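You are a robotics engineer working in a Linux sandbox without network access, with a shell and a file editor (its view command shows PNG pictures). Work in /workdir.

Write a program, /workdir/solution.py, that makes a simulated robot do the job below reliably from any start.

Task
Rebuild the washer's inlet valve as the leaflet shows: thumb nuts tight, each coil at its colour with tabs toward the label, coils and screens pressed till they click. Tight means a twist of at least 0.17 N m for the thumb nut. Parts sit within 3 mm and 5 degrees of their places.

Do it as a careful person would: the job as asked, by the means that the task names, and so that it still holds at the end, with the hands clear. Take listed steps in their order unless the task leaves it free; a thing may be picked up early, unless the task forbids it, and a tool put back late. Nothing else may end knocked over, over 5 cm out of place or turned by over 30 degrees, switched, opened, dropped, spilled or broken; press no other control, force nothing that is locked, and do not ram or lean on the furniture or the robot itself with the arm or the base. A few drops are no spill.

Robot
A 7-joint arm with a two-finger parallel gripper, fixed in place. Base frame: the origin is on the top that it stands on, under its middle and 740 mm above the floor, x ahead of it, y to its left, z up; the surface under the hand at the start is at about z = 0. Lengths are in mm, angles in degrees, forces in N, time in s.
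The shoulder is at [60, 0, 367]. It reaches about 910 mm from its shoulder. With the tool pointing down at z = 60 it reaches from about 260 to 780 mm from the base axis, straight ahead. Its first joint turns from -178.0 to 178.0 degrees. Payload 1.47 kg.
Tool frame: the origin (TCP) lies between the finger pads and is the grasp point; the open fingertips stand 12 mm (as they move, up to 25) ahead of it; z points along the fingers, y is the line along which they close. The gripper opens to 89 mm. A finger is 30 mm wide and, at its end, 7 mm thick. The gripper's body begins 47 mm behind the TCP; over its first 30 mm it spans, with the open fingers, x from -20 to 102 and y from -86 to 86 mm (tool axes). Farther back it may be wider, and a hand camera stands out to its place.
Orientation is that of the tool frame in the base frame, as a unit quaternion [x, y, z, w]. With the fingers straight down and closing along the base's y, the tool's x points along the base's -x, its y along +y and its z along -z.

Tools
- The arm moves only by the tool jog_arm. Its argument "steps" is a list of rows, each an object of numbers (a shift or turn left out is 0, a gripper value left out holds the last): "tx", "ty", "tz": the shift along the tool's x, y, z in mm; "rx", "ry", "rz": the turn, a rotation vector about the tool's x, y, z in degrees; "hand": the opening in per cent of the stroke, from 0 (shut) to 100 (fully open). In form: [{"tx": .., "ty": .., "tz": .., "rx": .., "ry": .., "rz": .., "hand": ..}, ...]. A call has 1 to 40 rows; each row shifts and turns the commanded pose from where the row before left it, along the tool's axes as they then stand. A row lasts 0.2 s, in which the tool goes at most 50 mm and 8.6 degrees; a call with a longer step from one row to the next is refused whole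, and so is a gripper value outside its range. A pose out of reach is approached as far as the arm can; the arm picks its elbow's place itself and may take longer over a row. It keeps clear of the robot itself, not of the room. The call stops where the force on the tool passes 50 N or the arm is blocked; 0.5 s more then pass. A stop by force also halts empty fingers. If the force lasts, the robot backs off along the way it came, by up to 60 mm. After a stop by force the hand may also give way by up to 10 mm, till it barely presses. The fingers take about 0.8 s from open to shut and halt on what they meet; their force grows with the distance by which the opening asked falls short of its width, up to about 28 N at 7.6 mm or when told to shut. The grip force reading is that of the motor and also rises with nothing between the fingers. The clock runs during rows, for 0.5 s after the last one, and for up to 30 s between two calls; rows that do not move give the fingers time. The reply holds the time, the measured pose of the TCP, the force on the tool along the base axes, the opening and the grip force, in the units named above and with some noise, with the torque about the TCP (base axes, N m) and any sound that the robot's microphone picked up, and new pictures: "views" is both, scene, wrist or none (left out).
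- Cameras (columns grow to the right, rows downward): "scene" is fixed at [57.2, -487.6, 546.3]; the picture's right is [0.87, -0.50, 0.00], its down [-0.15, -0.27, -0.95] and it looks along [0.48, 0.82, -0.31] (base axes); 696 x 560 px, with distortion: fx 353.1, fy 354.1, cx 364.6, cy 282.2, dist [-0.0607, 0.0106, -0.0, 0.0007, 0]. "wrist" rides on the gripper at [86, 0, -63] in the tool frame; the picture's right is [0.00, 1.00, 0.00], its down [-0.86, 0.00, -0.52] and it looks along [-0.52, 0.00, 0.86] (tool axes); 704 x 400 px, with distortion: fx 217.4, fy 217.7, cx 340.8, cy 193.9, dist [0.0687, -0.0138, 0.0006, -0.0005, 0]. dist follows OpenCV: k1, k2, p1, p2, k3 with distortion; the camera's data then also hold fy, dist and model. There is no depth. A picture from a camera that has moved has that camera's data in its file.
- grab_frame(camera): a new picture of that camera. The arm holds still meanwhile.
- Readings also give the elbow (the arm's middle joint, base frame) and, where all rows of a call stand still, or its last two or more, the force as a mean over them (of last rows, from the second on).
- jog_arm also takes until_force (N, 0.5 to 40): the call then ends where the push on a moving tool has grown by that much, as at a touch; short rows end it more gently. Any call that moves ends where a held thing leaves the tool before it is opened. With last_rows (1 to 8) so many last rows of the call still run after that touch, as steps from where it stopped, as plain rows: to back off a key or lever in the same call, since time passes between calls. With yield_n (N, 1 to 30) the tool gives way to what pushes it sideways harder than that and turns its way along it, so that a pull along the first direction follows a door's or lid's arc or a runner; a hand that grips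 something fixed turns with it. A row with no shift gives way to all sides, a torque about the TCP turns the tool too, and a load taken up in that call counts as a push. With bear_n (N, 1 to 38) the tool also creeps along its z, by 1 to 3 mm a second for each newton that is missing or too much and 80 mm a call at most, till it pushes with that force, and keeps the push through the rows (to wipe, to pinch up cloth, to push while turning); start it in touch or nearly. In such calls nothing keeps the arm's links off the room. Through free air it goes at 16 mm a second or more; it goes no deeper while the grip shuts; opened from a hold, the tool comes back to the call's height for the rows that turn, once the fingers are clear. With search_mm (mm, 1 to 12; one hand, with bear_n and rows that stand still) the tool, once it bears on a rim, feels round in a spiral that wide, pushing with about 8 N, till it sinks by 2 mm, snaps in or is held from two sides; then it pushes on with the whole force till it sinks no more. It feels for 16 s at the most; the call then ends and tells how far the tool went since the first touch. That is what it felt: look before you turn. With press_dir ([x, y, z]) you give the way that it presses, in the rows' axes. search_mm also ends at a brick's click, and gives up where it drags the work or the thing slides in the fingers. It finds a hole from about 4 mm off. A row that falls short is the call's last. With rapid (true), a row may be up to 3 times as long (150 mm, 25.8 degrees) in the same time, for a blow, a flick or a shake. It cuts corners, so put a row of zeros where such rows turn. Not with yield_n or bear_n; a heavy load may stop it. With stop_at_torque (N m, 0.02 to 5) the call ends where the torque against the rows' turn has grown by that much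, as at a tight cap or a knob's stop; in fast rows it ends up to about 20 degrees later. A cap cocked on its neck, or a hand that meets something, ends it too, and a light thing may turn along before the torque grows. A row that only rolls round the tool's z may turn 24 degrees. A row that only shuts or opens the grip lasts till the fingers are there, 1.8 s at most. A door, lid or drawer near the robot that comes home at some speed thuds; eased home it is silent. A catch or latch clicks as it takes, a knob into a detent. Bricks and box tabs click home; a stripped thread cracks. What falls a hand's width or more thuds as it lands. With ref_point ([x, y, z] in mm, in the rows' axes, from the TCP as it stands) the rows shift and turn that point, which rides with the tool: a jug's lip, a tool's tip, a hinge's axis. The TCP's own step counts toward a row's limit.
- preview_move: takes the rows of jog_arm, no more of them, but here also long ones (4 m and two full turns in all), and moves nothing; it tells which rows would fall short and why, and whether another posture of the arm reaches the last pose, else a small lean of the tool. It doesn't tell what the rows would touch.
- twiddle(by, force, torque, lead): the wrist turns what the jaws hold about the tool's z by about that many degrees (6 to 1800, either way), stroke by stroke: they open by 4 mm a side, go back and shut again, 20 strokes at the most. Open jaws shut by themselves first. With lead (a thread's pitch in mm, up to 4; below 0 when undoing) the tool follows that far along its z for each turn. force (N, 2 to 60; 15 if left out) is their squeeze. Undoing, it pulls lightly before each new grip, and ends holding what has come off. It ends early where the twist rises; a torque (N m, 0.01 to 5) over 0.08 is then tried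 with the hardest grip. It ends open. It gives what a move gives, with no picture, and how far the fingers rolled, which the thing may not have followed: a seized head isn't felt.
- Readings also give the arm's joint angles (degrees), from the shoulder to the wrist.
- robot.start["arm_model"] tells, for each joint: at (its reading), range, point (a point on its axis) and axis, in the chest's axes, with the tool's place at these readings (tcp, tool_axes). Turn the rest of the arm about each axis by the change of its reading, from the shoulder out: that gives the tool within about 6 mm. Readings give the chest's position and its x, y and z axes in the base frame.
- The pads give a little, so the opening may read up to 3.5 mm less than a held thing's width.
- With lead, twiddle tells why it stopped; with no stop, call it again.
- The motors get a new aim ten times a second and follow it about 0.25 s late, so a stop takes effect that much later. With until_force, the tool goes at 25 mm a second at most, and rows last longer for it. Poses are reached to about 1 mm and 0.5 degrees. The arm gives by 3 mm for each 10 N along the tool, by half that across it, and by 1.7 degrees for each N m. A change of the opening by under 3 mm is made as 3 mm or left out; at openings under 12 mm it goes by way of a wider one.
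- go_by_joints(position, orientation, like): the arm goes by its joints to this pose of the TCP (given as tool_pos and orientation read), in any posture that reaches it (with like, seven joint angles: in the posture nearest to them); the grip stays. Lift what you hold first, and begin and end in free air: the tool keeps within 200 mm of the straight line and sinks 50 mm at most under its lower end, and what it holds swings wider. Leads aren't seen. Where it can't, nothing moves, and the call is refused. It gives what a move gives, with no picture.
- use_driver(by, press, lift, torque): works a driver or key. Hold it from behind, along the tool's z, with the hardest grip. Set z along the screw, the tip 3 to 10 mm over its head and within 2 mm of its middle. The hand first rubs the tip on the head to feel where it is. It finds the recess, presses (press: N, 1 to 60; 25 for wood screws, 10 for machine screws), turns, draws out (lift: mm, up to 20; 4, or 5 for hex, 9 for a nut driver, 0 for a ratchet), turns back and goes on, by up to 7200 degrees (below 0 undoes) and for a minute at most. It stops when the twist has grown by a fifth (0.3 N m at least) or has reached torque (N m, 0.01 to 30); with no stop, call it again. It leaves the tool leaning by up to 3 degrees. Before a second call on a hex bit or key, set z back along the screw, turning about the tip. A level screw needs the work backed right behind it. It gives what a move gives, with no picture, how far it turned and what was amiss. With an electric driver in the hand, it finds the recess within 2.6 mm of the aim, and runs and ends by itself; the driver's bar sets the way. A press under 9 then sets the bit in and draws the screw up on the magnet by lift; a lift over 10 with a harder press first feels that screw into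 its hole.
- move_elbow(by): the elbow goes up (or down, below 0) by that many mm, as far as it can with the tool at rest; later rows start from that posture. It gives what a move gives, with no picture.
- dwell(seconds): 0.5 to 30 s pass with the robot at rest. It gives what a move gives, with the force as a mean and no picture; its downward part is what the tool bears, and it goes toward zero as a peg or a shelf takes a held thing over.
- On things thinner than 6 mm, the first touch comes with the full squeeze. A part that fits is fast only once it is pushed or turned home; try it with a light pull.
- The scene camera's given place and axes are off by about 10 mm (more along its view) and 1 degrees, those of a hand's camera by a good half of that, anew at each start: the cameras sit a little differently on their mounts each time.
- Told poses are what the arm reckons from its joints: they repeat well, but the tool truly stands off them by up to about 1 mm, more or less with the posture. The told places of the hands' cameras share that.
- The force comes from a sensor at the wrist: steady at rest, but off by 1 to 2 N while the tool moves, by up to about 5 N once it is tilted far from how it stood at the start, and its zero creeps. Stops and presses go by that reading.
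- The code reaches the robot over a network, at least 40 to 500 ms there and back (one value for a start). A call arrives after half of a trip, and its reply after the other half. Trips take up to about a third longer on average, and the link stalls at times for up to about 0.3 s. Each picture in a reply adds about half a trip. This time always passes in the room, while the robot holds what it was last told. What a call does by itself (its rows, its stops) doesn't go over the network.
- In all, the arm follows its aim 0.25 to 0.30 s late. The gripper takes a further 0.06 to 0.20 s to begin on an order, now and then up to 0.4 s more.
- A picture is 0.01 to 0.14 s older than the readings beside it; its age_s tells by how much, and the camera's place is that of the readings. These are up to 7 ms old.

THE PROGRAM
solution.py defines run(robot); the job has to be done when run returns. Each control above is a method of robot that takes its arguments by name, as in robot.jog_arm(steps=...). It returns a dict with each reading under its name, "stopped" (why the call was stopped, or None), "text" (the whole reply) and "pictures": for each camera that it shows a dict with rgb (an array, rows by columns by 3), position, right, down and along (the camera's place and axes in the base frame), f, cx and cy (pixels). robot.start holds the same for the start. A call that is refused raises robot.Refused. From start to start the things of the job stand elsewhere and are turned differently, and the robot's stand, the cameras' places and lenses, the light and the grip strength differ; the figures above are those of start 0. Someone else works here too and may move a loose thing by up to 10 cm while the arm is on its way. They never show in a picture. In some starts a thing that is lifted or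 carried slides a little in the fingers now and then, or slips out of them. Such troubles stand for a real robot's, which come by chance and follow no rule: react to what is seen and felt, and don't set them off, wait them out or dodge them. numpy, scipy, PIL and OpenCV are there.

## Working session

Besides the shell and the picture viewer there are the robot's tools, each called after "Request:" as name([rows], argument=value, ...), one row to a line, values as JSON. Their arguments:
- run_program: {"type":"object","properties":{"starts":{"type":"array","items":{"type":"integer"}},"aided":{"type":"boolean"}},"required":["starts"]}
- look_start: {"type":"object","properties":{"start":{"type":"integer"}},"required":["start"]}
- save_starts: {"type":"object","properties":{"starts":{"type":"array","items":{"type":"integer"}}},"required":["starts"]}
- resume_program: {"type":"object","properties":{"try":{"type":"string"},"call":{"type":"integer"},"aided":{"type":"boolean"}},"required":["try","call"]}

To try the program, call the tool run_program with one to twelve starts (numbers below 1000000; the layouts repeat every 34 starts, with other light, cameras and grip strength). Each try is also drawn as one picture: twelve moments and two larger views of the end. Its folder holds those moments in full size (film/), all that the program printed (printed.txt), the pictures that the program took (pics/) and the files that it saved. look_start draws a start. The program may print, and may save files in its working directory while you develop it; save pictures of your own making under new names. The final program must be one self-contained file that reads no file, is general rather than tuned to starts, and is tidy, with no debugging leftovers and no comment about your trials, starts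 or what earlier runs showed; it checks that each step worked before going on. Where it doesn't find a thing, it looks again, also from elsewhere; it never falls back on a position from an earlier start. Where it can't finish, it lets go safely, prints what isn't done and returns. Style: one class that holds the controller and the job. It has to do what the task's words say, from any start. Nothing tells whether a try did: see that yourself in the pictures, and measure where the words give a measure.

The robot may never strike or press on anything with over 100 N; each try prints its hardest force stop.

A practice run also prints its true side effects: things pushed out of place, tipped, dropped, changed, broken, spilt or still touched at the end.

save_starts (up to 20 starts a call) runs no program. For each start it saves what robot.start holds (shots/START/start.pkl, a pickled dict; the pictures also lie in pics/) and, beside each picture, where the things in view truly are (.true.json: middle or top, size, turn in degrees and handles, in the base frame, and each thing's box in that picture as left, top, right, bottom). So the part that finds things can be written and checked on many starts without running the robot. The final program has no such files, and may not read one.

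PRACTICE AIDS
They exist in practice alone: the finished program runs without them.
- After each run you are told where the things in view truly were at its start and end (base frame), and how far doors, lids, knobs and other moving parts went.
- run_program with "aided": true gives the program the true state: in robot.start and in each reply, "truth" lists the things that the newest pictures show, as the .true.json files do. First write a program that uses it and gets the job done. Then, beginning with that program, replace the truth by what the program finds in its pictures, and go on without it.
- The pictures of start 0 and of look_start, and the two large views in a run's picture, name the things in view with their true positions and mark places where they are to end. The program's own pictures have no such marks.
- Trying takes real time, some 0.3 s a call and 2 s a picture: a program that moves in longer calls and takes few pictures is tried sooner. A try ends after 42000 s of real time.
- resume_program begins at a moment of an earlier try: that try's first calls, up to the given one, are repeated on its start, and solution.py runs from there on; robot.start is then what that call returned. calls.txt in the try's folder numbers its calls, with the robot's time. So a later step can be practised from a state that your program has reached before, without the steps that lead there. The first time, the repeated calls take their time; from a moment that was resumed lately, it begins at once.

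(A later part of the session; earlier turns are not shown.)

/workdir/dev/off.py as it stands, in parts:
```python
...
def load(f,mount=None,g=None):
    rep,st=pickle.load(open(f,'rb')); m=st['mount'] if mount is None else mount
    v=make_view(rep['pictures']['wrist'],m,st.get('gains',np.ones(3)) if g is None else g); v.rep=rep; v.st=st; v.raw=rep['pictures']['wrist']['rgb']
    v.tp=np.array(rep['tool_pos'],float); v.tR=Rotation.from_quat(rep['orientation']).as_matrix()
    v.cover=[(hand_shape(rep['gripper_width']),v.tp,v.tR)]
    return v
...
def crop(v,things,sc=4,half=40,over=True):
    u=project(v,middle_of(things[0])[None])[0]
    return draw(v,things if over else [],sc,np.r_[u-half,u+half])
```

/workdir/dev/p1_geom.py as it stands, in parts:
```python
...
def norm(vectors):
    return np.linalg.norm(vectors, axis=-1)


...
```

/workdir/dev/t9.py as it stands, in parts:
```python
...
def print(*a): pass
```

View /workdir/dev/o.png

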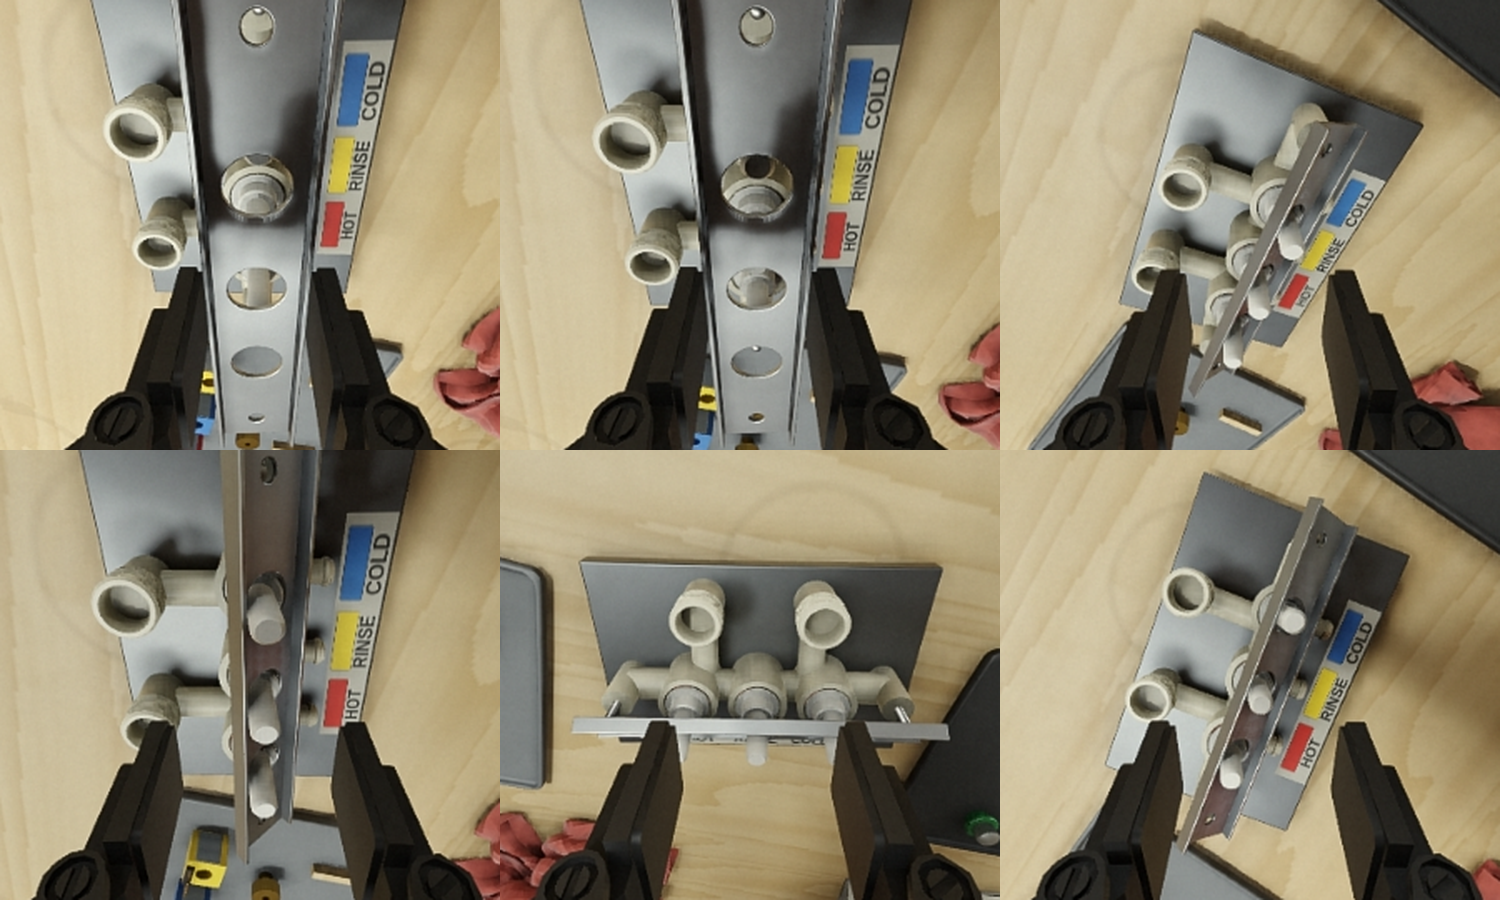

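```bash
cd /workdir; cat > solution.py <<'EOF'
def run(robot):
    print(robot.start["text"])
    r = robot.jog_arm(steps=[{}], views="wrist")
    print(r["text"][:260])
    print([t for t in r["truth"] if "plate" in t["name"]])
EOF
python3 - <<'EOF'
import re
L=[l.split() for l in open('/workdir/runs/031_start236/calls.txt')]
print(' '.join(f"{l[0]}:{float(l[1])-float(k[1]):.1f}{'' if l[3]=='jog_arm' else l[3][0]}" for k,l in zip(L,L[1:]))[:2600])
EOF
```

```text
2:3.6g 3:1.1 4:4.5g 5:1.0 6:1.3 7:1.0 8:1.7 9:0.9 10:2.7g 11:1.0 12:1.5 13:0.9 14:1.5 15:1.0 16:3.5g 17:1.0 18:1.3 19:0.9 20:1.5 21:1.0 22:2.7g 23:1.0 24:1.3 25:1.0 26:1.5 27:1.0 28:9.9g 29:1.0 30:1.0 31:2.0 32:2.9g 33:1.2 34:1.0 35:2.3 36:2.0g 37:1.1 38:1.0 39:2.6 40:3.6g 41:1.2 42:0.9 43:1.6 44:3.7g 45:1.2 46:0.9 47:1.6 48:1.9g 49:1.2 50:0.9 51:2.1 52:1.0 53:3.0g 54:1.0 55:1.0 56:3.8 57:2.6 58:1.5 59:7.1 60:1.8g 61:0.9 62:1.1 63:1.2 64:3.4g 65:0.9 66:1.0 67:1.1 68:5.8g 69:1.0 70:0.9 71:1.2 72:5.4g 73:1.0 74:5.6g 75:1.0 76:8.7g 77:0.9 78:1.2 79:0.2p 80:1.6 81:1.0 82:2.5 83:1.0 84:1.5 85:1.0 86:1.2 87:1.3 88:2.1 89:1.4 90:1.5 91:1.8 92:2.2g 93:1.7 94:1.0 95:3.2 96:1.0 97:1.3 98:4.9 99:1.4 100:2.2 101:1.1 102:1.0 103:1.3 104:3.0g 105:0.9 106:5.6g 107:1.0 108:0.9 109:8.1 110:1.3g 111:1.1 112:0.9 113:0.3p 114:1.5 115:1.0 116:2.5 117:1.0 118:1.5 119:1.0 120:1.2 121:1.3 122:2.3 123:1.4 124:1.5 125:1.7 126:1.8g 127:1.0 128:1.0 129:3.2 130:1.0 131:1.3 132:5.1 133:1.2 134:2.1 135:1.2 136:0.9 137:1.8 138:1.7g 139:1.1 140:1.0 141:0.2p 142:1.6 143:1.0 144:2.4 145:0.9 146:1.6 147:1.0 148:1.1 149:1.2 150:2.2 151:1.3 152:1.6 153:1.6 154:2.2g 155:1.0 156:1.0 157:3.3 158:1.0 159:1.2 160:6.6 161:1.4 162:2.0 163:1.3 164:1.0 165:2.0 166:2.2g 167:1.0 168:0.2p 169:1.6 170:0.9 171:2.3 172:1.0 173:1.8 174:0.9 175:1.2 176:1.3 177:1.6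 178:1.4 179:2.1g 180:1.8 181:0.9 182:3.1 183:0.9 184:1.3 185:3.0 186:8.1 187:1.2 188:2.2 189:1.1 190:1.0 191:1.9 192:2.3g 193:1.7 194:0.3p 195:1.6 196:1.0 197:2.3 198:1.0 199:1.7 200:1.0 201:1.2 202:1.3 203:1.6 204:1.5 205:2.4g 206:1.7 207:1.0 208:3.1 209:0.9 210:1.3 211:3.9 212:1.3 213:2.1 214:1.2 215:0.9 216:1.8 217:1.7g 218:1.0 219:0.3p 220:1.5 221:1.0 222:2.3 223:1.0 224:1.8 225:0.9 226:1.2 227:1.4 228:1.7 229:1.6 230:2.7g 231:1.7 232:3.1 233:1.0 234:1.3 235:3.0 236:2.8 237:1.1 238:2.2 239:1.2 240:1.0 241:1.3 242:3.2g 243:0.9 244:8.3g 245:0.9 246:8.9g 247:0.9 248:1.4 249:0.3p 250:1.5 251:1.0 252:2.5 253:1.0 254:1.8 255:0.9 256:1.3 257:1.3 258:2.6 259:1.6 260:2.6g 261:1.0 262:0.9 263:1.8 264:0.9 265:1.3 266:7.6 267:1.2 268:2.1 269:1.2 270:1.0 271:1.9 272:2.5g 273:1.0 274:1.3 275:0.3p 276:1.6 277:0.9 278:2.5 279:1.0 280:1.7 281:1.0 282:1.2 283:1.9 284:1.6 285:1.6 286:2.7g 287:0.9 288:1.0 289:2.6 290:1.0 291:1.3 292:3.4 293:1.4 294:2.1 295:1.5 296:2.6g 297:0.9 298:1.0 299:3.8 300:61.5t 301:59.9t 302:32.1t 303:1.9 304:1.2 305:1.0 306:1.8 307:2.8g 308:1.0 309:0.9 310:0.3p 311:1.7 312:1.0 313:2.5 314:1.0 315:1.8 316:0.9 317:1.2 318:1.9 319:1.6 320:1.7 321:2.3g 322:1.0 323:1.0 324:2.6 325:1.0 326:1.3 327:3.4 328:1.3 329:2.0 330:1.5 331:2.5g 332:1.0 33
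```

Request:
resume_program(try="031_start233", call=262, aided=true)

```text
start 233: the program ran to its end; ended at 470 s after 1 calls; force stops 0; side effects: none; picture: runs/032_start233/film.png
truly, at the start (base frame, mm): inlet valve body middle [558.0, 27.0, 21.0], turned -19.0 degrees; diaphragm middle [815.0, -120.0, 2.0], turned 150.0 degrees; guide tube middle [788.0, -168.0, 15.0], turned 150.0 degrees; diaphragm middle [768.0, -93.0, 2.0], turned 150.0 degrees; guide tube middle [740.0, -140.0, 15.0], turned 150.0 degrees; diaphragm middle [720.0, -65.0, 2.0], turned 150.0 degrees; guide tube middle [693.0, -113.0, 15.0], turned 150.0 degrees; retainer plate middle [280.0, 60.0, 7.0], turned 147.0 degrees; thumb nut middle [339.0, 87.0, 4.0], turned 147.0 degrees; thumb nut middle [281.0, 125.0, 4.0], turned 147.0 degrees; red coil middle [286.0, 188.0, 13.0], turned 147.0 degrees; yellow coil middle [394.0, 117.0, 13.0], turned 147.0 degrees; blue coil middle [340.0, 152.0, 13.0], turned 147.0 degrees; inlet screen middle [738.0, -203.0, 7.0], turned 150.0 degrees; inlet screen middle [687.0, -173.0, 7.0], turned 150.0 degrees; coil tray middle [310.0, 106.0, -3.0], turned 147.0 degrees
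truly, at the end (base frame, mm): inlet valve body middle [558.0, 27.0, 21.0], turned -19.0 degrees; guide tube middle [594.0, 8.0, 55.0], turned 163.0 degrees; guide tube middle [555.0, 21.0, 55.0], turned 162.0 degrees; guide tube middle [518.0, 34.0, 55.0], turned 162.0 degrees; retainer plate middle [555.0, 18.0, 52.0], turned 161.0 degrees; thumb nut middle [339.0, 87.0, 4.0], turned 147.0 degrees; thumb nut middle [281.0, 125.0, 4.0], turned 147.0 degrees; red coil middle [286.0, 188.0, 13.0], turned 147.0 degrees; yellow coil middle [394.0, 117.0, 13.0], turned 147.0 degrees; blue coil middle [340.0, 152.0, 13.0], turned 147.0 degrees; inlet screen middle [739.0, -203.0, 7.0], turned 150.0 degrees; inlet screen middle [687.0, -173.0, 7.0], turned 150.0 degrees; diaphragm tray middle [741.0, -140.0, -5.0], turned 150.0 degrees; coil tray middle [310.0, 106.0, -3.0], turned 147.0 degrees; small red t-shirt middle [297.0, -159.0, 21.0], its own corners (two of the hem, then the upper outer ends) [[291.0, -192.0, -1.0], [310.0, -174.0, -8.0], [401.0, -152.0, -9.0], [197.0, -132.0, -8.0]], the middle of its top edge [304.0, -113.0, -8.0], 22% lying open
time_s: 468.7
tool_pos: [557.3, 21.4, 84.2]
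orientation: [0.986, -0.163, -0.024, -0.004]
force: [-0.4, 0.3, 0.1]
wrist_torque: [-0.04, -0.05, -0.01]
gripper_width: 24.8
finger_force: 0.0
joint angles: [2.7, 30.7, -0.5, 119.3, 2.3, 32.5, 19.0]
elbow: [255.1, 8.9, 592.1]
joints allow a turn about the tool's z of: [190.0, -230.0]
chest position: [-0.0, -0.1, 367.0]
chest axes: [[1.0, 0.0, 0.0], [0.0, 1.0, 0.0], [0.0, 0.0, 1.0]]
stopped in row 21: the held thing left the tool; the commanded pose is now the measured one
time_s: 469.6
tool_pos: [557.3, 21.5, 84.3]
orientation: [0.986, -0.163, -0.024, -0.004]
force: [-0.6, 0.3, 0.2]
mean force: [-0.53, 0.32, 0.21]
wrist_torque: [-0.04, -0.08, 0.0]
gripper_width: 24.8
finger_force: 0.0
joint angles: [2.7, 30.7, -0.5, 119.3, 2.3,
[{'name': 'retainer plate', 'centre': [555.0, 18.0, 52.0], 'size': [186.0, 34.0, 8.0], 'yaw': 161.0, 'tilt': 44, 'foot_top_z': [37.0, 66.0]}]
```

```bash
cd /workdir; python3 - <<'EOF'
L=[l.split() for l in open('/workdir/runs/031_start236/calls.txt')]
print(' '.join(f"{l[0]}:{float(l[1])-float(k[1]):.1f}{'' if l[3]=='jog_arm' else l[3][0]}" for k,l in list(zip(L,L[1:]))[338:]))
EOF
cd dev; grep -h "passed\|50 N\|limit" ../runs/02[3-9]*/spy.txt ../runs/030*/spy.txt | cut -c1-260 | head; cat devlog.py | head -50; cat pr.py | head -30
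```

```text
340:1.0 341:2.1 342:2.1g 343:1.1 344:0.3p 345:1.6 346:0.9 347:2.8 348:1.0 349:1.5 350:1.0 351:1.2 352:1.1 353:2.9 354:1.6 355:1.6 356:1.5 357:2.2g 358:1.7 359:1.0 360:3.1 361:1.0 362:1.3 363:4.4 364:4.4 365:1.4 366:2.2 367:1.2 368:1.2 369:1.2g 370:1.0 371:1.1 372:3.9 373:1.3 374:2.1 375:2.9 376:1.3 377:1.4 378:1.6 379:1.1 380:1.0 381:1.9 382:1.7g 383:0.9 384:0.3p 385:1.6 386:0.9 387:2.6 388:1.0 389:1.6 390:0.9 391:1.2 392:1.4 393:2.3 394:1.2 395:1.6 396:1.4 397:2.0g 398:0.9 399:1.0 400:3.1 401:1.0 402:1.3 403:6.1 404:1.2 405:2.0 406:1.4 407:1.2 408:0.9g 409:1.0 410:1.0 411:3.9 412:1.4 413:2.2 414:3.2 415:1.6 416:1.4 417:1.6 418:1.1 419:1.0 420:1.5 421:2.4g 422:1.0 423:1.1 424:0.3p 425:1.7 426:1.0 427:3.9 428:1.0 429:1.8 430:0.9 431:1.2 432:1.4 433:2.2 434:1.4 435:2.9g 436:0.9 437:1.0 438:1.7 439:1.0 440:1.3 441:2.9 442:9.9 443:1.2 444:2.1 445:1.5 446:1.0 447:2.6g 448:1.1 449:2.8g 450:1.0 451:2.9g 452:1.0 453:3.8 454:2.5 455:3.0 456:1.2 457:1.1 458:1.6 459:1.3 460:1.0 461:1.3 462:1.8g 463:0.9 464:5.4g 465:1.0 466:3.1g 467:0.9 468:1.0 469:0.3p 470:1.5 471:1.0 472:4.0 473:1.1 474:1.8 475:1.0 476:1.2 477:1.4 478:2.2 479:1.6 480:1.9g 481:1.0 482:0.9 483:1.6 484:0.9 485:1.4 486:6.2 487:1.2 488:2.2 489:1.3 490:1.1 491:2.7g 492:0.9 493:2.9g 494:1.0 495:2.9g 496:1.0 497:3.9 498:2.7 499:1.4 500:1.3 501:1.5 502:1.4 503:1.0 504:1.3 505:3.0g 506:1.0 507:1.0 508:0.3p 509:1.5 510:1.0 511:3.9 512:1.0 513:1.8 514:0.9 515:1.4 516:1.4 517:2.2 518:1.6 519:2.2g 520:1.0 521:1.0 522:1.7 523:1.0 524:1.4 525:6.1 526:1.2 527:2.2 528:1.4 529:1.0 530:2.8g 531:0.9 532:3.0g 533:0.9 534:3.0g 535:0.9 536:3.9 537:2.7 538:1.2 539:1.2 540:1.5 541:1.4 542:1.0 543:2.7 544:3.2
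#380 895.3 jog_arm until_force=20 n=12 tz=17.0 rz=0.08 -> [395.5, 364.5, 69.8] F[-0.5, 0.6, 0.4] T[-0.13, 0.0, 0.0] w24.8 g20.9 stopped in row 11: the force on the tool passed its limit at 50 N (the readings are from after the stop); the commanded pose is now 
#381 897.9 jog_arm until_force=30 n=9 tx=0.59 ty=-0.3 tz=12.17 rx=-0.22 ry=0.13 rz=-0.19 -> [395.6, 364.5, 69.8] F[-0.4, 0.1, 0.6] T[-0.08, 0.01, 0.0] w24.8 g20.5 stopped in row 9: force {'stops so far': '1, the hardest at 50 N'}
#382 900.9 jog_arm until_force=40 n=11 tx=0.59 ty=-0.29 tz=16.17 rx=-0.22 ry=0.13 rz=-0.19 -> [395.6, 364.8, 69.8] F[-0.6, -0.1, 1.2] T[-0.06, -0.03, 0.0] w24.8 g20.8 stopped in row 11: force {'stops so far': '1, the hardest at 50 N'}
#383 902.1 jog_arm n=3 tx=0.55 ty=-0.36 tz=-13.85 rx=-0.22 ry=0.13 rz=-0.19 -> [395.2, 364.6, 82.8] F[0.1, 0.8, -0.5] T[-0.15, 0.01, -0.01] w24.8 g16.7  {'stops so far': '1, the hardest at 50 N'}
#384 903.6 jog_arm until_force=7 n=4 tz=-20.0 -> [395.0, 365.0, 102.8] F[-0.1, 0.5, -0.7] T[-0.1, -0.01, 0.0] w24.8 g16.9  {'stops so far': '1, the hardest at 50 N'}
#385 904.8 jog_arm n=1 hand=36 -> [395.1, 365.3, 103.0] F[-0.2, 1.0, -0.5] T[-0.18, -0.03, 0.0] w31.5 g0.0  {'stops so far': '1, the hardest at 50 N'}
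#386 905.6 jog_arm views=wrist n=1 -> [395.1, 365.3, 103.0] F[-0.3, 0.6, -0.8] T[-0.12, -0.04, 0.0] w31.5 g0.1  {'stops so far': '1, the hardest at 50 N'}
#387 907.0 jog_arm n=2 tz=-41.71 -> [395.0, 365.0, 145.3] F[-0.2, 0.7, -0.4] T[-0.13, -0.02, 0.0] w31.5 g0.0  {'stops so far': '1, the hardest at 50 N'}
#388 909.3 go_by_joints p=[106.67 376.63 145.70] -> [107.8, 376.5, 145.8] F[-0.2, 0.6, -0.2] T[-0.12, -0.02, 0.0] w31.5 g0.0  {'stops so far': '1, the hardest at 50 N'} J[79.0, 3.8, 3.7, 147.5, -0.7, 28.9, 0.3]
#389 911.0 jog_arm n=1 hand=36 -> [106.3, 376.7, 145.7] F[0.0, 0.7, -0.4] T[-0.13, 0.0, 0.0] w31.5 g0.1  {'stops so far': '1, the hardest at 50 N'}

import pickle, time, traceback
_LOG = open('log.txt', 'w')
def _f(a):
    if isinstance(a, Thing): return f'<{a.kind} {_f(a.p)} t{angle_between(a.R[:,2],Z):.0f} yaw{heading(a.R[:,0]):.1f}>'
    if isinstance(a, np.ndarray): return '[' + ' '.join(f'{x:.2f}' for x in a.ravel()) + ']'
    if isinstance(a, (float, np.floating)): return f'{a:.2f}'
    if isinstance(a, (list, tuple)) and a and not isinstance(a[0], (int,str)): return '(' + ', '.join(_f(x) for x in a) + ')'
    return str(a)
def log(*a):
    _LOG.write(f'#{Spy.n} ' + ' '.join(_f(x) for x in a) + '\n'); _LOG.flush()
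class Spy:
    n = 0; job = None
    KNOWN = {'stopped','text','time_s','tool_pos','orientation','force','wrist_torque','gripper_width','finger_force','joint angles','elbow','chest position','chest axes','truth','pictures',"joints allow a turn about the tool's z of",'mean force'}
    def __init__(s, r):
        s.r = r; s.start = r.start; s.Refused = r.Refused; s.f = open('spy.txt', 'w'); s.truth = r.start.get('truth')
    def __getattr__(s, name):
        def call(**k):
            Spy.n += 1
            d = {a: b for a, b in k.items() if a not in ('steps', 'orientation', 'like', 'position')}
            if 'steps' in k:
                d['n'] = len(k['steps'])
                for key in ('tx','ty','tz','rx','ry','rz'):
                    v = sum(r.get(key, 0) for r in k['steps'])
                    if abs(v) > 0.005: d[key] = round(v, 2)
                h = [round(r['hand']) for r in k['steps'] if 'hand' in r]
                if h: d['hand'] = h[-1]
            if 'position' in k: d['p'] = _f(np.array(k['position']))
            ds = ' '.join(f'{a}={b}' for a, b in d.items())
            try: rep = getattr(s.r, name)(**k)
            except s.r.Refused as x:
                s.f.write(f'#{Spy.n} {name} {ds} REFUSED {x}\n'); s.f.flush(); raise
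            extra = {a: b for a, b in rep.items() if a not in s.KNOWN and not a.startswith('stopped in')}
            st = (rep.get('stopped') or '').replace("; the commanded pose now lies on the row's line, as far along as the tool got", '').replace('the force on the tool changed by as much as was asked', 'force')
            s.f.write(f"#{Spy.n} {rep.get('time_s')} {name} {ds} -> {rep.get('tool_pos')} F{rep.get('force')} T{rep.get('wrist_torque')} w{rep.get('gripper_width')} g{rep.get('finger_force')} {st} {extra or ''}" + (f" J{rep.get('joint angles')}" if name in ('go_by_joints','twiddle') else '') + '\n'); s.f.flush()
            if rep.get('pictures'):
                s.truth = rep.get('truth')
                j = Spy.job
                state = {a: [tuple(t) for t in getattr(j, a)] for a in ('loose', 'fitted')} if j else {}
                if j: state.update(tall=j.tall.astype(np.float16), mount=j.mount, gains=j.gains, valve=j.valve and tuple(j.valve), held=j.held and tuple(j.held))
                pickle.dump((dict(rep), state), open(f'v{Spy.n:04d}.pkl', 'wb'))
            return rep
        return call
def truth(kind=None,p=None):
    T=[t for t in (Spy.me.truth or []) if kind is None or t['name'].endswith(kind)]
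    if p is not None: T=sorted(T,key=lambda t:norm(t['centre']-p))[:1]
    if T: log('      TRUE',' | '.join(f"{t['name']} {t['centre']} y{t.get('yaw')} t{t.get('tilt')} {t.get('foot_top_z')}" for t in T))
import re,glob,sys
for d in sorted(glob.glob('../runs/0*_start*')):
    if int(d.split('/')[-1][:3])<int(sys.argv[1]): continue
    try: L=open(d+'/log.txt').read().split('\n'); S={l.split()[0]:l for l in open(d+'/spy.txt') if l[0]=='#'}
    except: continue
    kind=None; out=[]
    for l in L:
        m=re.match(r'#\d+ ===== (\w+ ?[a-z]*)',l)
        if m: kind=m.group(1).strip(); 
        if m and sys.argv[2] in kind: out.append('|')
        m=re.match(r'(#\d+) press (\d+) \[(\S+) (\S+) (\S+)\] \(.*\) (.*)',l)
        if m and sys.argv[2] in kind:
            s=S[m.group(1)]; w=re.search(r' w([\d.]+) g([\d.]+)',s); r=re.search(r'row (\d+)',s)
            out.append(f"{m.group(2)}:z{float(m.group(5)):.1f} w{w.group(1)} r{r and r.group(1)}{'*' if m.group(6)!='None' else ''}")
    if out: print(d[8:],' '.join(out))
```

```bash
cd /workdir; cat > solution.py <<'EOF'
def run(robot):
    print("\n".join(l for l in robot.start["text"].split("\n") if not l.startswith(("chest","joint","elbow","orient"))))
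EOF
cd dev; python3 pr.py 30 screen | cut -c1-200;  python3 pr.py 30 coil | cut -c1-200
```

```text
030_start214 | 20:z2.7 w16.0 r8* | 20:z2.3 w16.0 r7*
030_start215 | 20:z3.5 w15.5 r8 30:z0.5 w15.5 r12* | 20:z3.4 w15.5 r9 30:z0.4 w15.5 r12*
030_start216 | 20:z4.0 w15.9 r7 30:z1.5 w15.9 r12 40:z0.1 w15.9 r14* | 20:z2.5 w15.9 r8*
030_start217 | 20:z4.2 w16.0 r7 30:z0.3 w16.0 r14* | 20:z2.0 w15.5 r8*
030_start218 | 20:z1.9 w15.7 r8* | 20:z2.3 w16.0 r8*
030_start219 | 20:z2.8 w16.1 r7* |
030_start220 | 20:z2.6 w15.5 r8* | 20:z2.9 w15.8 r7*
030_start221 | 20:z2.9 w16.0 r7* | 20:z4.0 w16.0 r7 30:z0.3 w16.0 r12*
030_start222 | 20:z3.4 w15.6 r7* | 20:z2.8 w15.6 r7*
030_start223 | 20:z4.1 w16.0 r8 30:z0.2 w16.0 r14* | 20:z4.2 w16.0 r8 30:z0.2 w16.0 r13*
030_start224 | 20:z4.1 w16.0 r7 30:z0.2 w16.0 r14* | 20:z1.9 w16.0 r8*
030_start225 | 20:z3.2 w15.6 r8 30:z0.4 w15.6 r13* | 20:z2.8 w16.0 r8*
030_start214 | 20:z1.5 w14.4 r10 30:z0.3 w15.6 r13* | 20:z1.2 w14.4 r10 30:z0.3 w16.0 r13* | 20:z0.4 w14.4 r10*
030_start215 | 20:z1.9 w14.4 r9 30:z0.5 w10.4 r11* | 20:z2.0 w14.4 r10 30:z0.7 w14.4 r12* | 20:z2.0 w14.4 r10 30:z0.7 w14.8 r13*
030_start216 | 20:z0.6 w14.4 r10* | 20:z1.7 w14.4 r10 30:z0.3 w14.4 r12* | 20:z1.5 w14.4 r10 30:z0.5 w14.4 r13*
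030_start217 | 20:z4.3 w14.5 r9* | 20:z0.5 w14.7 r10* | 20:z1.9 w14.5 r10 30:z0.8 w14.7 r12*
030_start218 | 20:z1.5 w14.4 r10 30:z0.5 w14.4 r13* | 20:z1.5 w14.4 r9 30:z0.2 w14.4 r11* | 20:z1.5 w14.4 r9 30:z0.4 w14.4 r11*
030_start219 | | | 20:z0.5 w14.3 r10* | 20:z0.3 w14.3 r10* | 20:z1.8 w14.3 r10 30:z0.5 w14.3 r13*
030_start220 | 20:z1.6 w14.4 r10 30:z0.3 w10.8 r13* | 20:z0.5 w14.4 r10* | 20:z1.4 w14.8 r9 30:z0.4 w10.8 r12*
030_start221 | 20:z1.7 w14.4 r10 30:z0.7 w14.4 r13* | 20:z2.0 w14.4 r10 30:z0.8 w14.8 r12* | 20:z1.6 w14.4 r11 30:z0.5 w14.4 r13*
030_start222 | 20:z1.0 w14.3 r9* | 20:z0.7 w14.3 r9* | 20:z1.6 w14.3 r10 30:z0.5 w14.3 r13*
030_start223 | 20:z1.8 w14.4 r10 30:z0.7 w14.8 r13* | 20:z0.8 w14.4 r10* | 20:z0.7 w14.4 r9*
030_start224 | 20:z1.8 w14.4 r10 30:z0.3 w14.8 r13* | 20:z1.5 w14.4 r10 30:z0.3 w16.0 r13* | 20:z1.8 w14.4 r10 30:z0.2 w14.8 r13*
030_start225 | 20:z0.7 w14.8 r10* | 20:z1.9 w14.4 r10 30:z0.3 w14.4 r12* | 20:z1.6 w14.4 r10 30:z0.5 w14.4 r12*
```

Request:
resume_program(try="031_start236", call=455, aided=true)

```text
start 236: the program ran to its end; ended at 1099 s after 0 calls; force stops 1, the hardest at 50 N; side effects: iv coil red is still touched; picture: runs/033_start236/film.png
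truly, at the start (base frame, mm): inlet valve body middle [463.0, 56.0, 25.0], turned 1.0 degrees; diaphragm middle [183.0, 76.0, 6.0], turned 0.0 degrees; guide tube middle [183.0, 131.0, 20.0], turned 0.0 degrees; diaphragm middle [238.0, 76.0, 6.0], turned 0.0 degrees; guide tube middle [238.0, 131.0, 20.0], turned 0.0 degrees; diaphragm middle [293.0, 76.0, 6.0], turned 0.0 degrees; guide tube middle [293.0, 131.0, 20.0], turned 0.0 degrees; retainer plate middle [756.0, 190.0, 12.0], turned -16.0 degrees; thumb nut middle [707.0, 147.0, 8.0], turned -16.0 degrees; thumb nut middle [775.0, 127.0, 8.0], turned -16.0 degrees; red coil middle [788.0, 66.0, 18.0], turned -16.0 degrees; yellow coil middle [663.0, 102.0, 18.0], turned -16.0 degrees; blue coil middle [726.0, 84.0, 18.0], turned -16.0 degrees; inlet screen middle [208.0, 186.0, 11.0], turned 0.0 degrees; inlet screen middle [268.0, 186.0, 11.0], turned 0.0 degrees; diaphragm tray middle [238.0, 131.0, -1.0], turned 0.0 degrees
truly, at the end (base frame, mm): inlet valve body middle [463.0, 56.0, 25.0], turned 1.0 degrees; guide tube middle [503.0, 52.0, 59.0], turned -28.0 degrees; guide tube middle [463.0, 50.0, 59.0], turned -29.0 degrees; guide tube middle [424.0, 49.0, 59.0], turned -22.0 degrees; retainer plate middle [463.0, 51.0, 46.0], turned 1.0 degrees; thumb nut middle [383.0, 48.0, 52.0], turned -44.0 degrees; thumb nut middle [543.0, 53.0, 52.0], turned -36.0 degrees; red coil middle [424.0, 49.0, 69.0], turned 0.0 degrees; yellow coil middle [663.0, 102.0, 18.0], turned -16.0 degrees; blue coil middle [726.0, 84.0, 18.0], turned -16.0 degrees; inlet screen middle [494.0, 103.0, 48.0], turned -20.0 degrees; inlet screen middle [430.0, 102.0, 48.0], turned -27.0 degrees; diaphragm tray middle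 [238.0, 131.0, -1.0], turned 0.0 degrees; coil tray middle [741.0, 137.0, 1.0], turned -16.0 degrees; inlet valve leaflet middle [212.0, 362.0, 127.0], turned 6.0 degrees; small red t-shirt middle [612.0, 370.0, 25.0], its own corners (two of the hem, then the upper outer ends) [[600.0, 402.0, 3.0], [593.0, 376.0, -4.0], [525.0, 312.0, -4.0], [711.0, 397.0, -4.0]], the middle of its top edge [628.0, 326.0, -4.0], 22% lying open
time_s: 1098.5
tool_pos: [425.1, 59.0, 100.2]
force: [-1.0, 0.1, 4.5]
wrist_torque: [0.12, 0.06, 0.0]
gripper_width: 14.9
finger_force: 0.3
heard: snap
stops so far: 1, the hardest at 50 N
stopped in row 11: the force on the tool changed by as much as was asked; the commanded pose now lies on the row's line, as far along as the tool got
```

Request:
resume_program(try="031_start236", call=415, aided=true)

```text
start 236: the program ran to its end; ended at 1023 s after 0 calls; force stops 1, the hardest at 50 N; side effects: iv screen is still touched; picture: runs/034_start236/film.png
truly, at the start (base frame, mm): inlet valve body middle [463.0, 56.0, 25.0], turned 1.0 degrees; diaphragm middle [183.0, 76.0, 6.0], turned 0.0 degrees; guide tube middle [183.0, 131.0, 20.0], turned 0.0 degrees; diaphragm middle [238.0, 76.0, 6.0], turned 0.0 degrees; guide tube middle [238.0, 131.0, 20.0], turned 0.0 degrees; diaphragm middle [293.0, 76.0, 6.0], turned 0.0 degrees; guide tube middle [293.0, 131.0, 20.0], turned 0.0 degrees; retainer plate middle [756.0, 190.0, 12.0], turned -16.0 degrees; thumb nut middle [707.0, 147.0, 8.0], turned -16.0 degrees; thumb nut middle [775.0, 127.0, 8.0], turned -16.0 degrees; red coil middle [788.0, 66.0, 18.0], turned -16.0 degrees; yellow coil middle [663.0, 102.0, 18.0], turned -16.0 degrees; blue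 coil middle [726.0, 84.0, 18.0], turned -16.0 degrees; inlet screen middle [208.0, 186.0, 11.0], turned 0.0 degrees; inlet screen middle [268.0, 186.0, 11.0], turned 0.0 degrees; diaphragm tray middle [238.0, 131.0, -1.0], turned 0.0 degrees
truly, at the end (base frame, mm): inlet valve body middle [463.0, 56.0, 25.0], turned 1.0 degrees; guide tube middle [503.0, 52.0, 59.0], turned -28.0 degrees; guide tube middle [463.0, 50.0, 59.0], turned -29.0 degrees; guide tube middle [423.0, 49.0, 59.0], turned -27.0 degrees; retainer plate middle [463.0, 51.0, 46.0], turned 1.0 degrees; thumb nut middle [383.0, 48.0, 52.0], turned -44.0 degrees; thumb nut middle [543.0, 53.0, 52.0], turned -36.0 degrees; red coil middle [788.0, 66.0, 18.0], turned -16.0 degrees; yellow coil middle [663.0, 102.0, 18.0], turned -16.0 degrees; blue coil middle [726.0, 84.0, 18.0], turned -16.0 degrees; inlet screen middle [494.0, 103.0, 48.0], turned -20.0 degrees; inlet screen middle [430.0, 102.0, 48.0], turned -27.0 degrees; coil tray middle [741.0, 137.0, 1.0], turned -16.0 degrees; diaphragm tray middle [238.0, 131.0, -1.0], turned 0.0 degrees; small red t-shirt middle [612.0, 370.0, 25.0], its own corners (two of the hem, then the upper outer ends) [[600.0, 402.0, 3.0], [593.0, 376.0, -4.0], [525.0, 312.0, -4.0], [711.0, 397.0, -4.0]], the middle of its top edge [628.0, 326.0, -4.0], 22% lying open; inlet valve leaflet middle [212.0, 362.0, 127.0], turned 6.0 degrees
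time_s: 1022.5
tool_pos: [493.2, 103.0, 72.7]
force: [0.4, -0.9, 0.6]
mean force: [0.32, -0.89, 0.81]
wrist_torque: [0.13, 0.05, 0.01]
gripper_width: 20.8
finger_force: 0.1
stops so far: 1, the hardest at 50 N
```

```bash
cd /workdir; python3 - <<'EOF'
from PIL import Image, ImageDraw
import glob,json,numpy as np
fs=sorted(glob.glob('runs/031_start226/pics/*wrist.png'),key=lambda f:int(f.split('/')[-1].split('_')[0]))
rows=[]
for f in fs:
    j=json.load(open(f[:-3]+'json')); n=int(f.split('/')[-1].split('_')[0])
    C=np.array([j['right'],j['down'],j['along']]).T; Ct=np.array([[0,1,0],[-.857,0,-.515],[-.515,0,.857]]).T
    R=C@Ct.T; p=np.array(j['position'])-R@[86,0,-63]
    rows.append((n,f,p,np.degrees(np.arcsin(-R[2,0]))))
sel=[r for i,r in enumerate(rows[:-2]) if r[0]>330 and np.linalg.norm(r[2][:2]-[546,-53])>120 and r[2][2]<85 and rows[i+1][2][2]<r[2][2]-5 and np.linalg.norm(rows[i+1][2]-r[2])<24 ]
print(len(sel))
sel=sel[:36]
im=Image.new('RGB',(1512,4*190))
for k,(n,f,p,l) in enumerate(sel):
    a=Image.open(f).crop((300,178,384,273)).resize((168,190),Image.LANCZOS); ImageDraw.Draw(a).text((2,2),f'{n} L{l:.0f} {p[0]:.0f},{p[1]:.0f}',fill=(0,255,255)); im.paste(a,(168*(k%9),190*(k//9)))
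im.save('dev/o.png')
EOF
```

```text
39
```

View /workdir/dev/o.png

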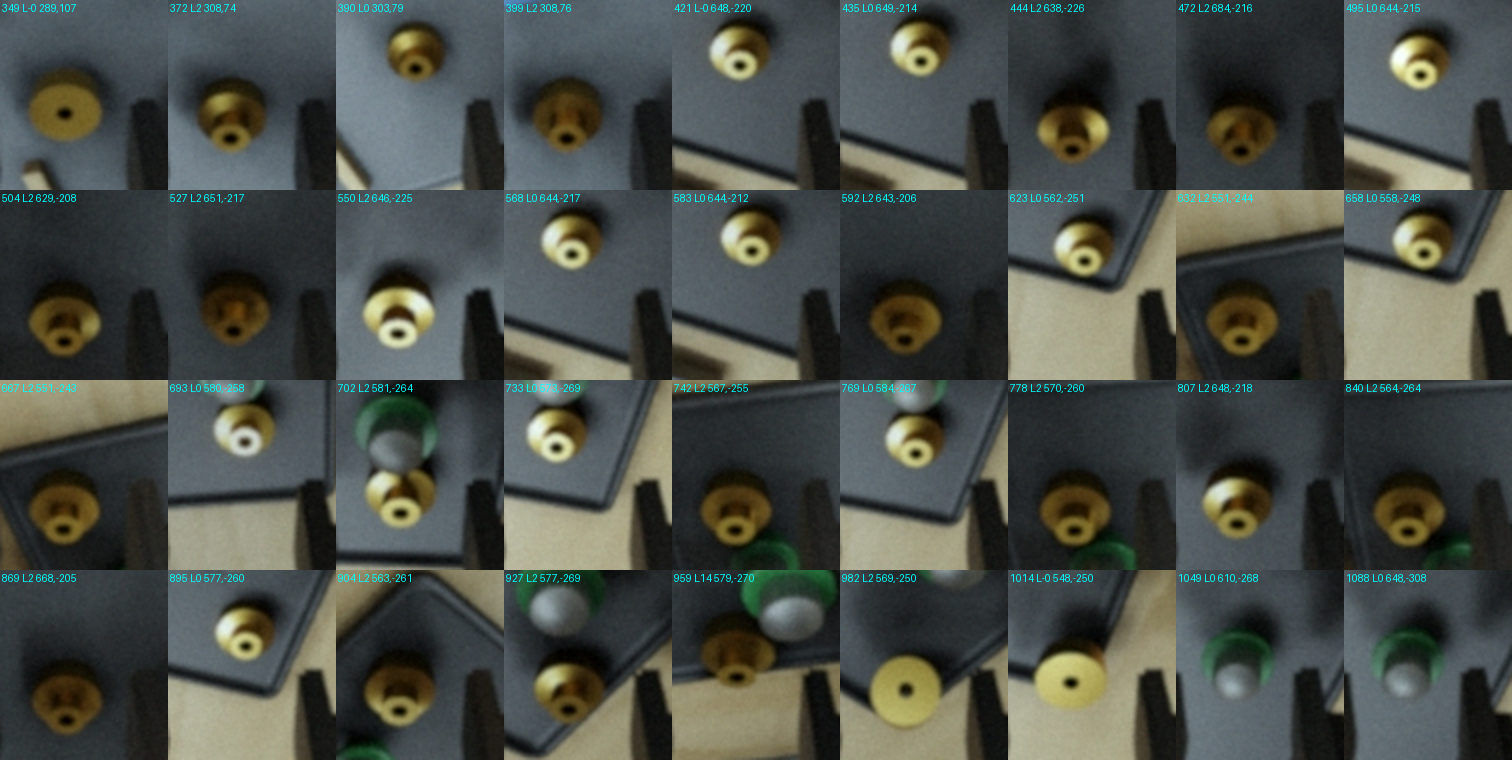

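```bash
cd /workdir/dev; grep -n "def righting_grips" -A16 p4_job.py; grep -n "def has_dropped_in" -A22 p4_job.py; grep -n "def fetch" -A20 p4_job.py; cat t9.py
```

```text
147:    def righting_grips(self, part):
148-        """The tool's poses that grip a fallen part, first those from which it can be put down upright."""
149-        piece, width, floor, poses = waist(part.kind), grip_width(part), underside(part), []
150-        middle = part.p + part.R @ (piece.low + piece.high) / 2
151-        axes = [tool_axes(heading(part.R[:, 2]) + yaw, lean) for yaw, lean in product(range(0, 360, 18), LEANS)]
152-        for R in (R for R in axes if np.abs((edge_points(part) - middle) @ R[:, 1]).max() < width / 2 + 1.5):
153-            after = tool_axes(0, righting_lean(R.T @ part.R))
154-            righted = placed(relative(part, middle, R), np.zeros(3), after)
155-            for offset in spread(10, 2.5):
156-                corner, corner_after = (3 * up[2] + offset * up[0] - 15 * abs(up[0]) for up in (R[2], after[2]))
157-                if middle[2] + corner > floor + 1:
158-                    tilt, drop = angle_between(righted.R[:, 2], Z), underside(righted) - corner_after
159-                    poses.append((middle + R @ [offset, 0, 3 - tip_reach(width)], R, 2 * max(10, tilt) + max(0, drop)))
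160-        return chain(self.ranked(poses, width + 16), self.ranked(poses, width + 7))
161-
162-    # ----------------------------------------------------------------------- picking
163-
455:    def has_dropped_in(self, seat):
456-        """Whether a diaphragm or a nut that was lost over a seat is on it after a tap; it can't be picked off again."""
457-        place = self.on_valve(seat)
458-        lost_there = any(part.kind == seat.kind and overlap(part, place) for part in self.missed)
459-        if not lost_there or seat.kind not in ("diaphragm", "thumb nut"):
460-            return False
461-        self.loose = [part for part in self.loose if not self.is_perched(part)]
462-        seat = seat._replace(p=seat.p + NUT_RUN * (seat.kind == "thumb nut") * Z)
463-        top = self.on_valve(seat).p + (bounds(seat.kind)[1][2] + tip_reach(0)) * Z
464-        self.set_opening(0)
465-        for _, R in islice(self.ranked([(top, tool_axes(yaw), 0) for yaw in range(0, 360, 30)], 0), 1):
466-            if self.descend_to(top + 12 * Z, R):
467-                self.glide(self.aim_p - 12 * Z, step=0.7, until_force=3)
468-            self.withdraw(30)
469-        return self.is_seated(seat)
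470-
471-    # ----------------------------------------------------------------------- the job
472-
473-    def survey(self):
474-        """Finds the valve and what is around it, and lists the seats to be filled."""
475-        self.spot_valve()
476-        sets = self.stereo_sets()
477-        self.map_surroundings(sets)
205:    def fetch(self, seat):
206-        """Takes up a part for a seat. One that has fallen over is first stood up."""
207-        for _ in range(6):
208-            known = self.find(seat.kind)
209-            self.loose = [other for other in self.loose if other is not known]
210-            grip = self.approach(known, self.righting_grips(known) if has_fallen(known) else self.grips(known, seat))
211-            view = self.look()
212-            if part := self.confirm(view, known):
213-                self.pick(part, grip, [view])
214-                if not has_fallen(part):
215-                    return
216-                self.set_down()
217-        raise RuntimeError(f"the {seat.kind} can't be taken up the right way round")
218-
219-    def pick(self, part, grip, views):
220-        """Grips and lifts the part before the hand, looking at it twice more on the way down."""
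221-        width, hover = grip_width(part), 2.5 * (part.kind in FLANGED and not has_fallen(part))
222-        for back in (18, hover, hover):
223-            R = turn(Z * turn_of(part.R @ (self.aim_R @ grip.R).T)[2]) @ self.aim_R
224-            goal = part.p - R @ (grip.p + back * Z)
225-            if not self.glide(goal, R, step=5, until_force=5) and norm(self.p - goal) > 2.5:
def truth(kind=None,p=None):
    T=[t for t in (Spy.me.truth or []) if kind is None or t['name'].endswith(kind)]
    if p is not None: T=sorted(T,key=lambda t:norm(t['centre']-p))[:1]
    if T: log('      TRUE',' | '.join(f"{t['name']} {t['centre']} y{t.get('yaw')} t{t.get('tilt')} {t.get('foot_top_z')}" for t in T))
ValveBuilder.experiment=lambda b:None
def run(robot):
    robot=Spy(robot); Spy.me=robot; b=ValveBuilder(robot); Spy.job=b
    pickle.dump(robot.start.get('truth'),open('truth0.pkl','wb'))
    b.rebuild()
_lower=ValveBuilder.lower
def lower(b,seat,aside=0*X):
    if any(s is seat for s in b.drops):
        b.drops=[s for s in b.drops if s is not seat]
        d=np.r_[b.rng.normal(0,4,2),b.rng.uniform(5,35)]
        b.glide(b.aim_p+d,step=10); b.set_opening(b.opening+9); b.robot.dwell(seconds=1); b.look()
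        T=[t for t in Spy.me.truth if t['name'].endswith(seat.kind)]
        log('DROP',seat.kind,d,[(((np.array(t['centre'])-b.valve.p)@b.valve.R).round().tolist(),t['tilt']) for t in T].__repr__())
        b.check_grip()
    _lower(b,seat,aside)
ValveBuilder.lower=lower
def experiment(b):
    seats=list(b.vacant)
    global ATTEMPTS
    ATTEMPTS=9
    b.rng=np.random.default_rng(int(b.valve.p[0]))
    b.drops=[seats[i] for i in (b.rng.choice(3),b.rng.choice([7,8]),b.rng.choice([3,4,5,9,10,11,12,13]))]
    for seat in seats:
        try: b.fill(seat); b.fitted.append(seat)
        except (RuntimeError,LookupError) as e:
            log('FAILED',e); b.free_hand()
        b.vacant.pop(0); b.loose=[part for part in b.loose if any(s.kind == part.kind for s in b.vacant)]
    raise LookupError('test')
ValveBuilder.experiment=experiment
def print(*a): pass
```

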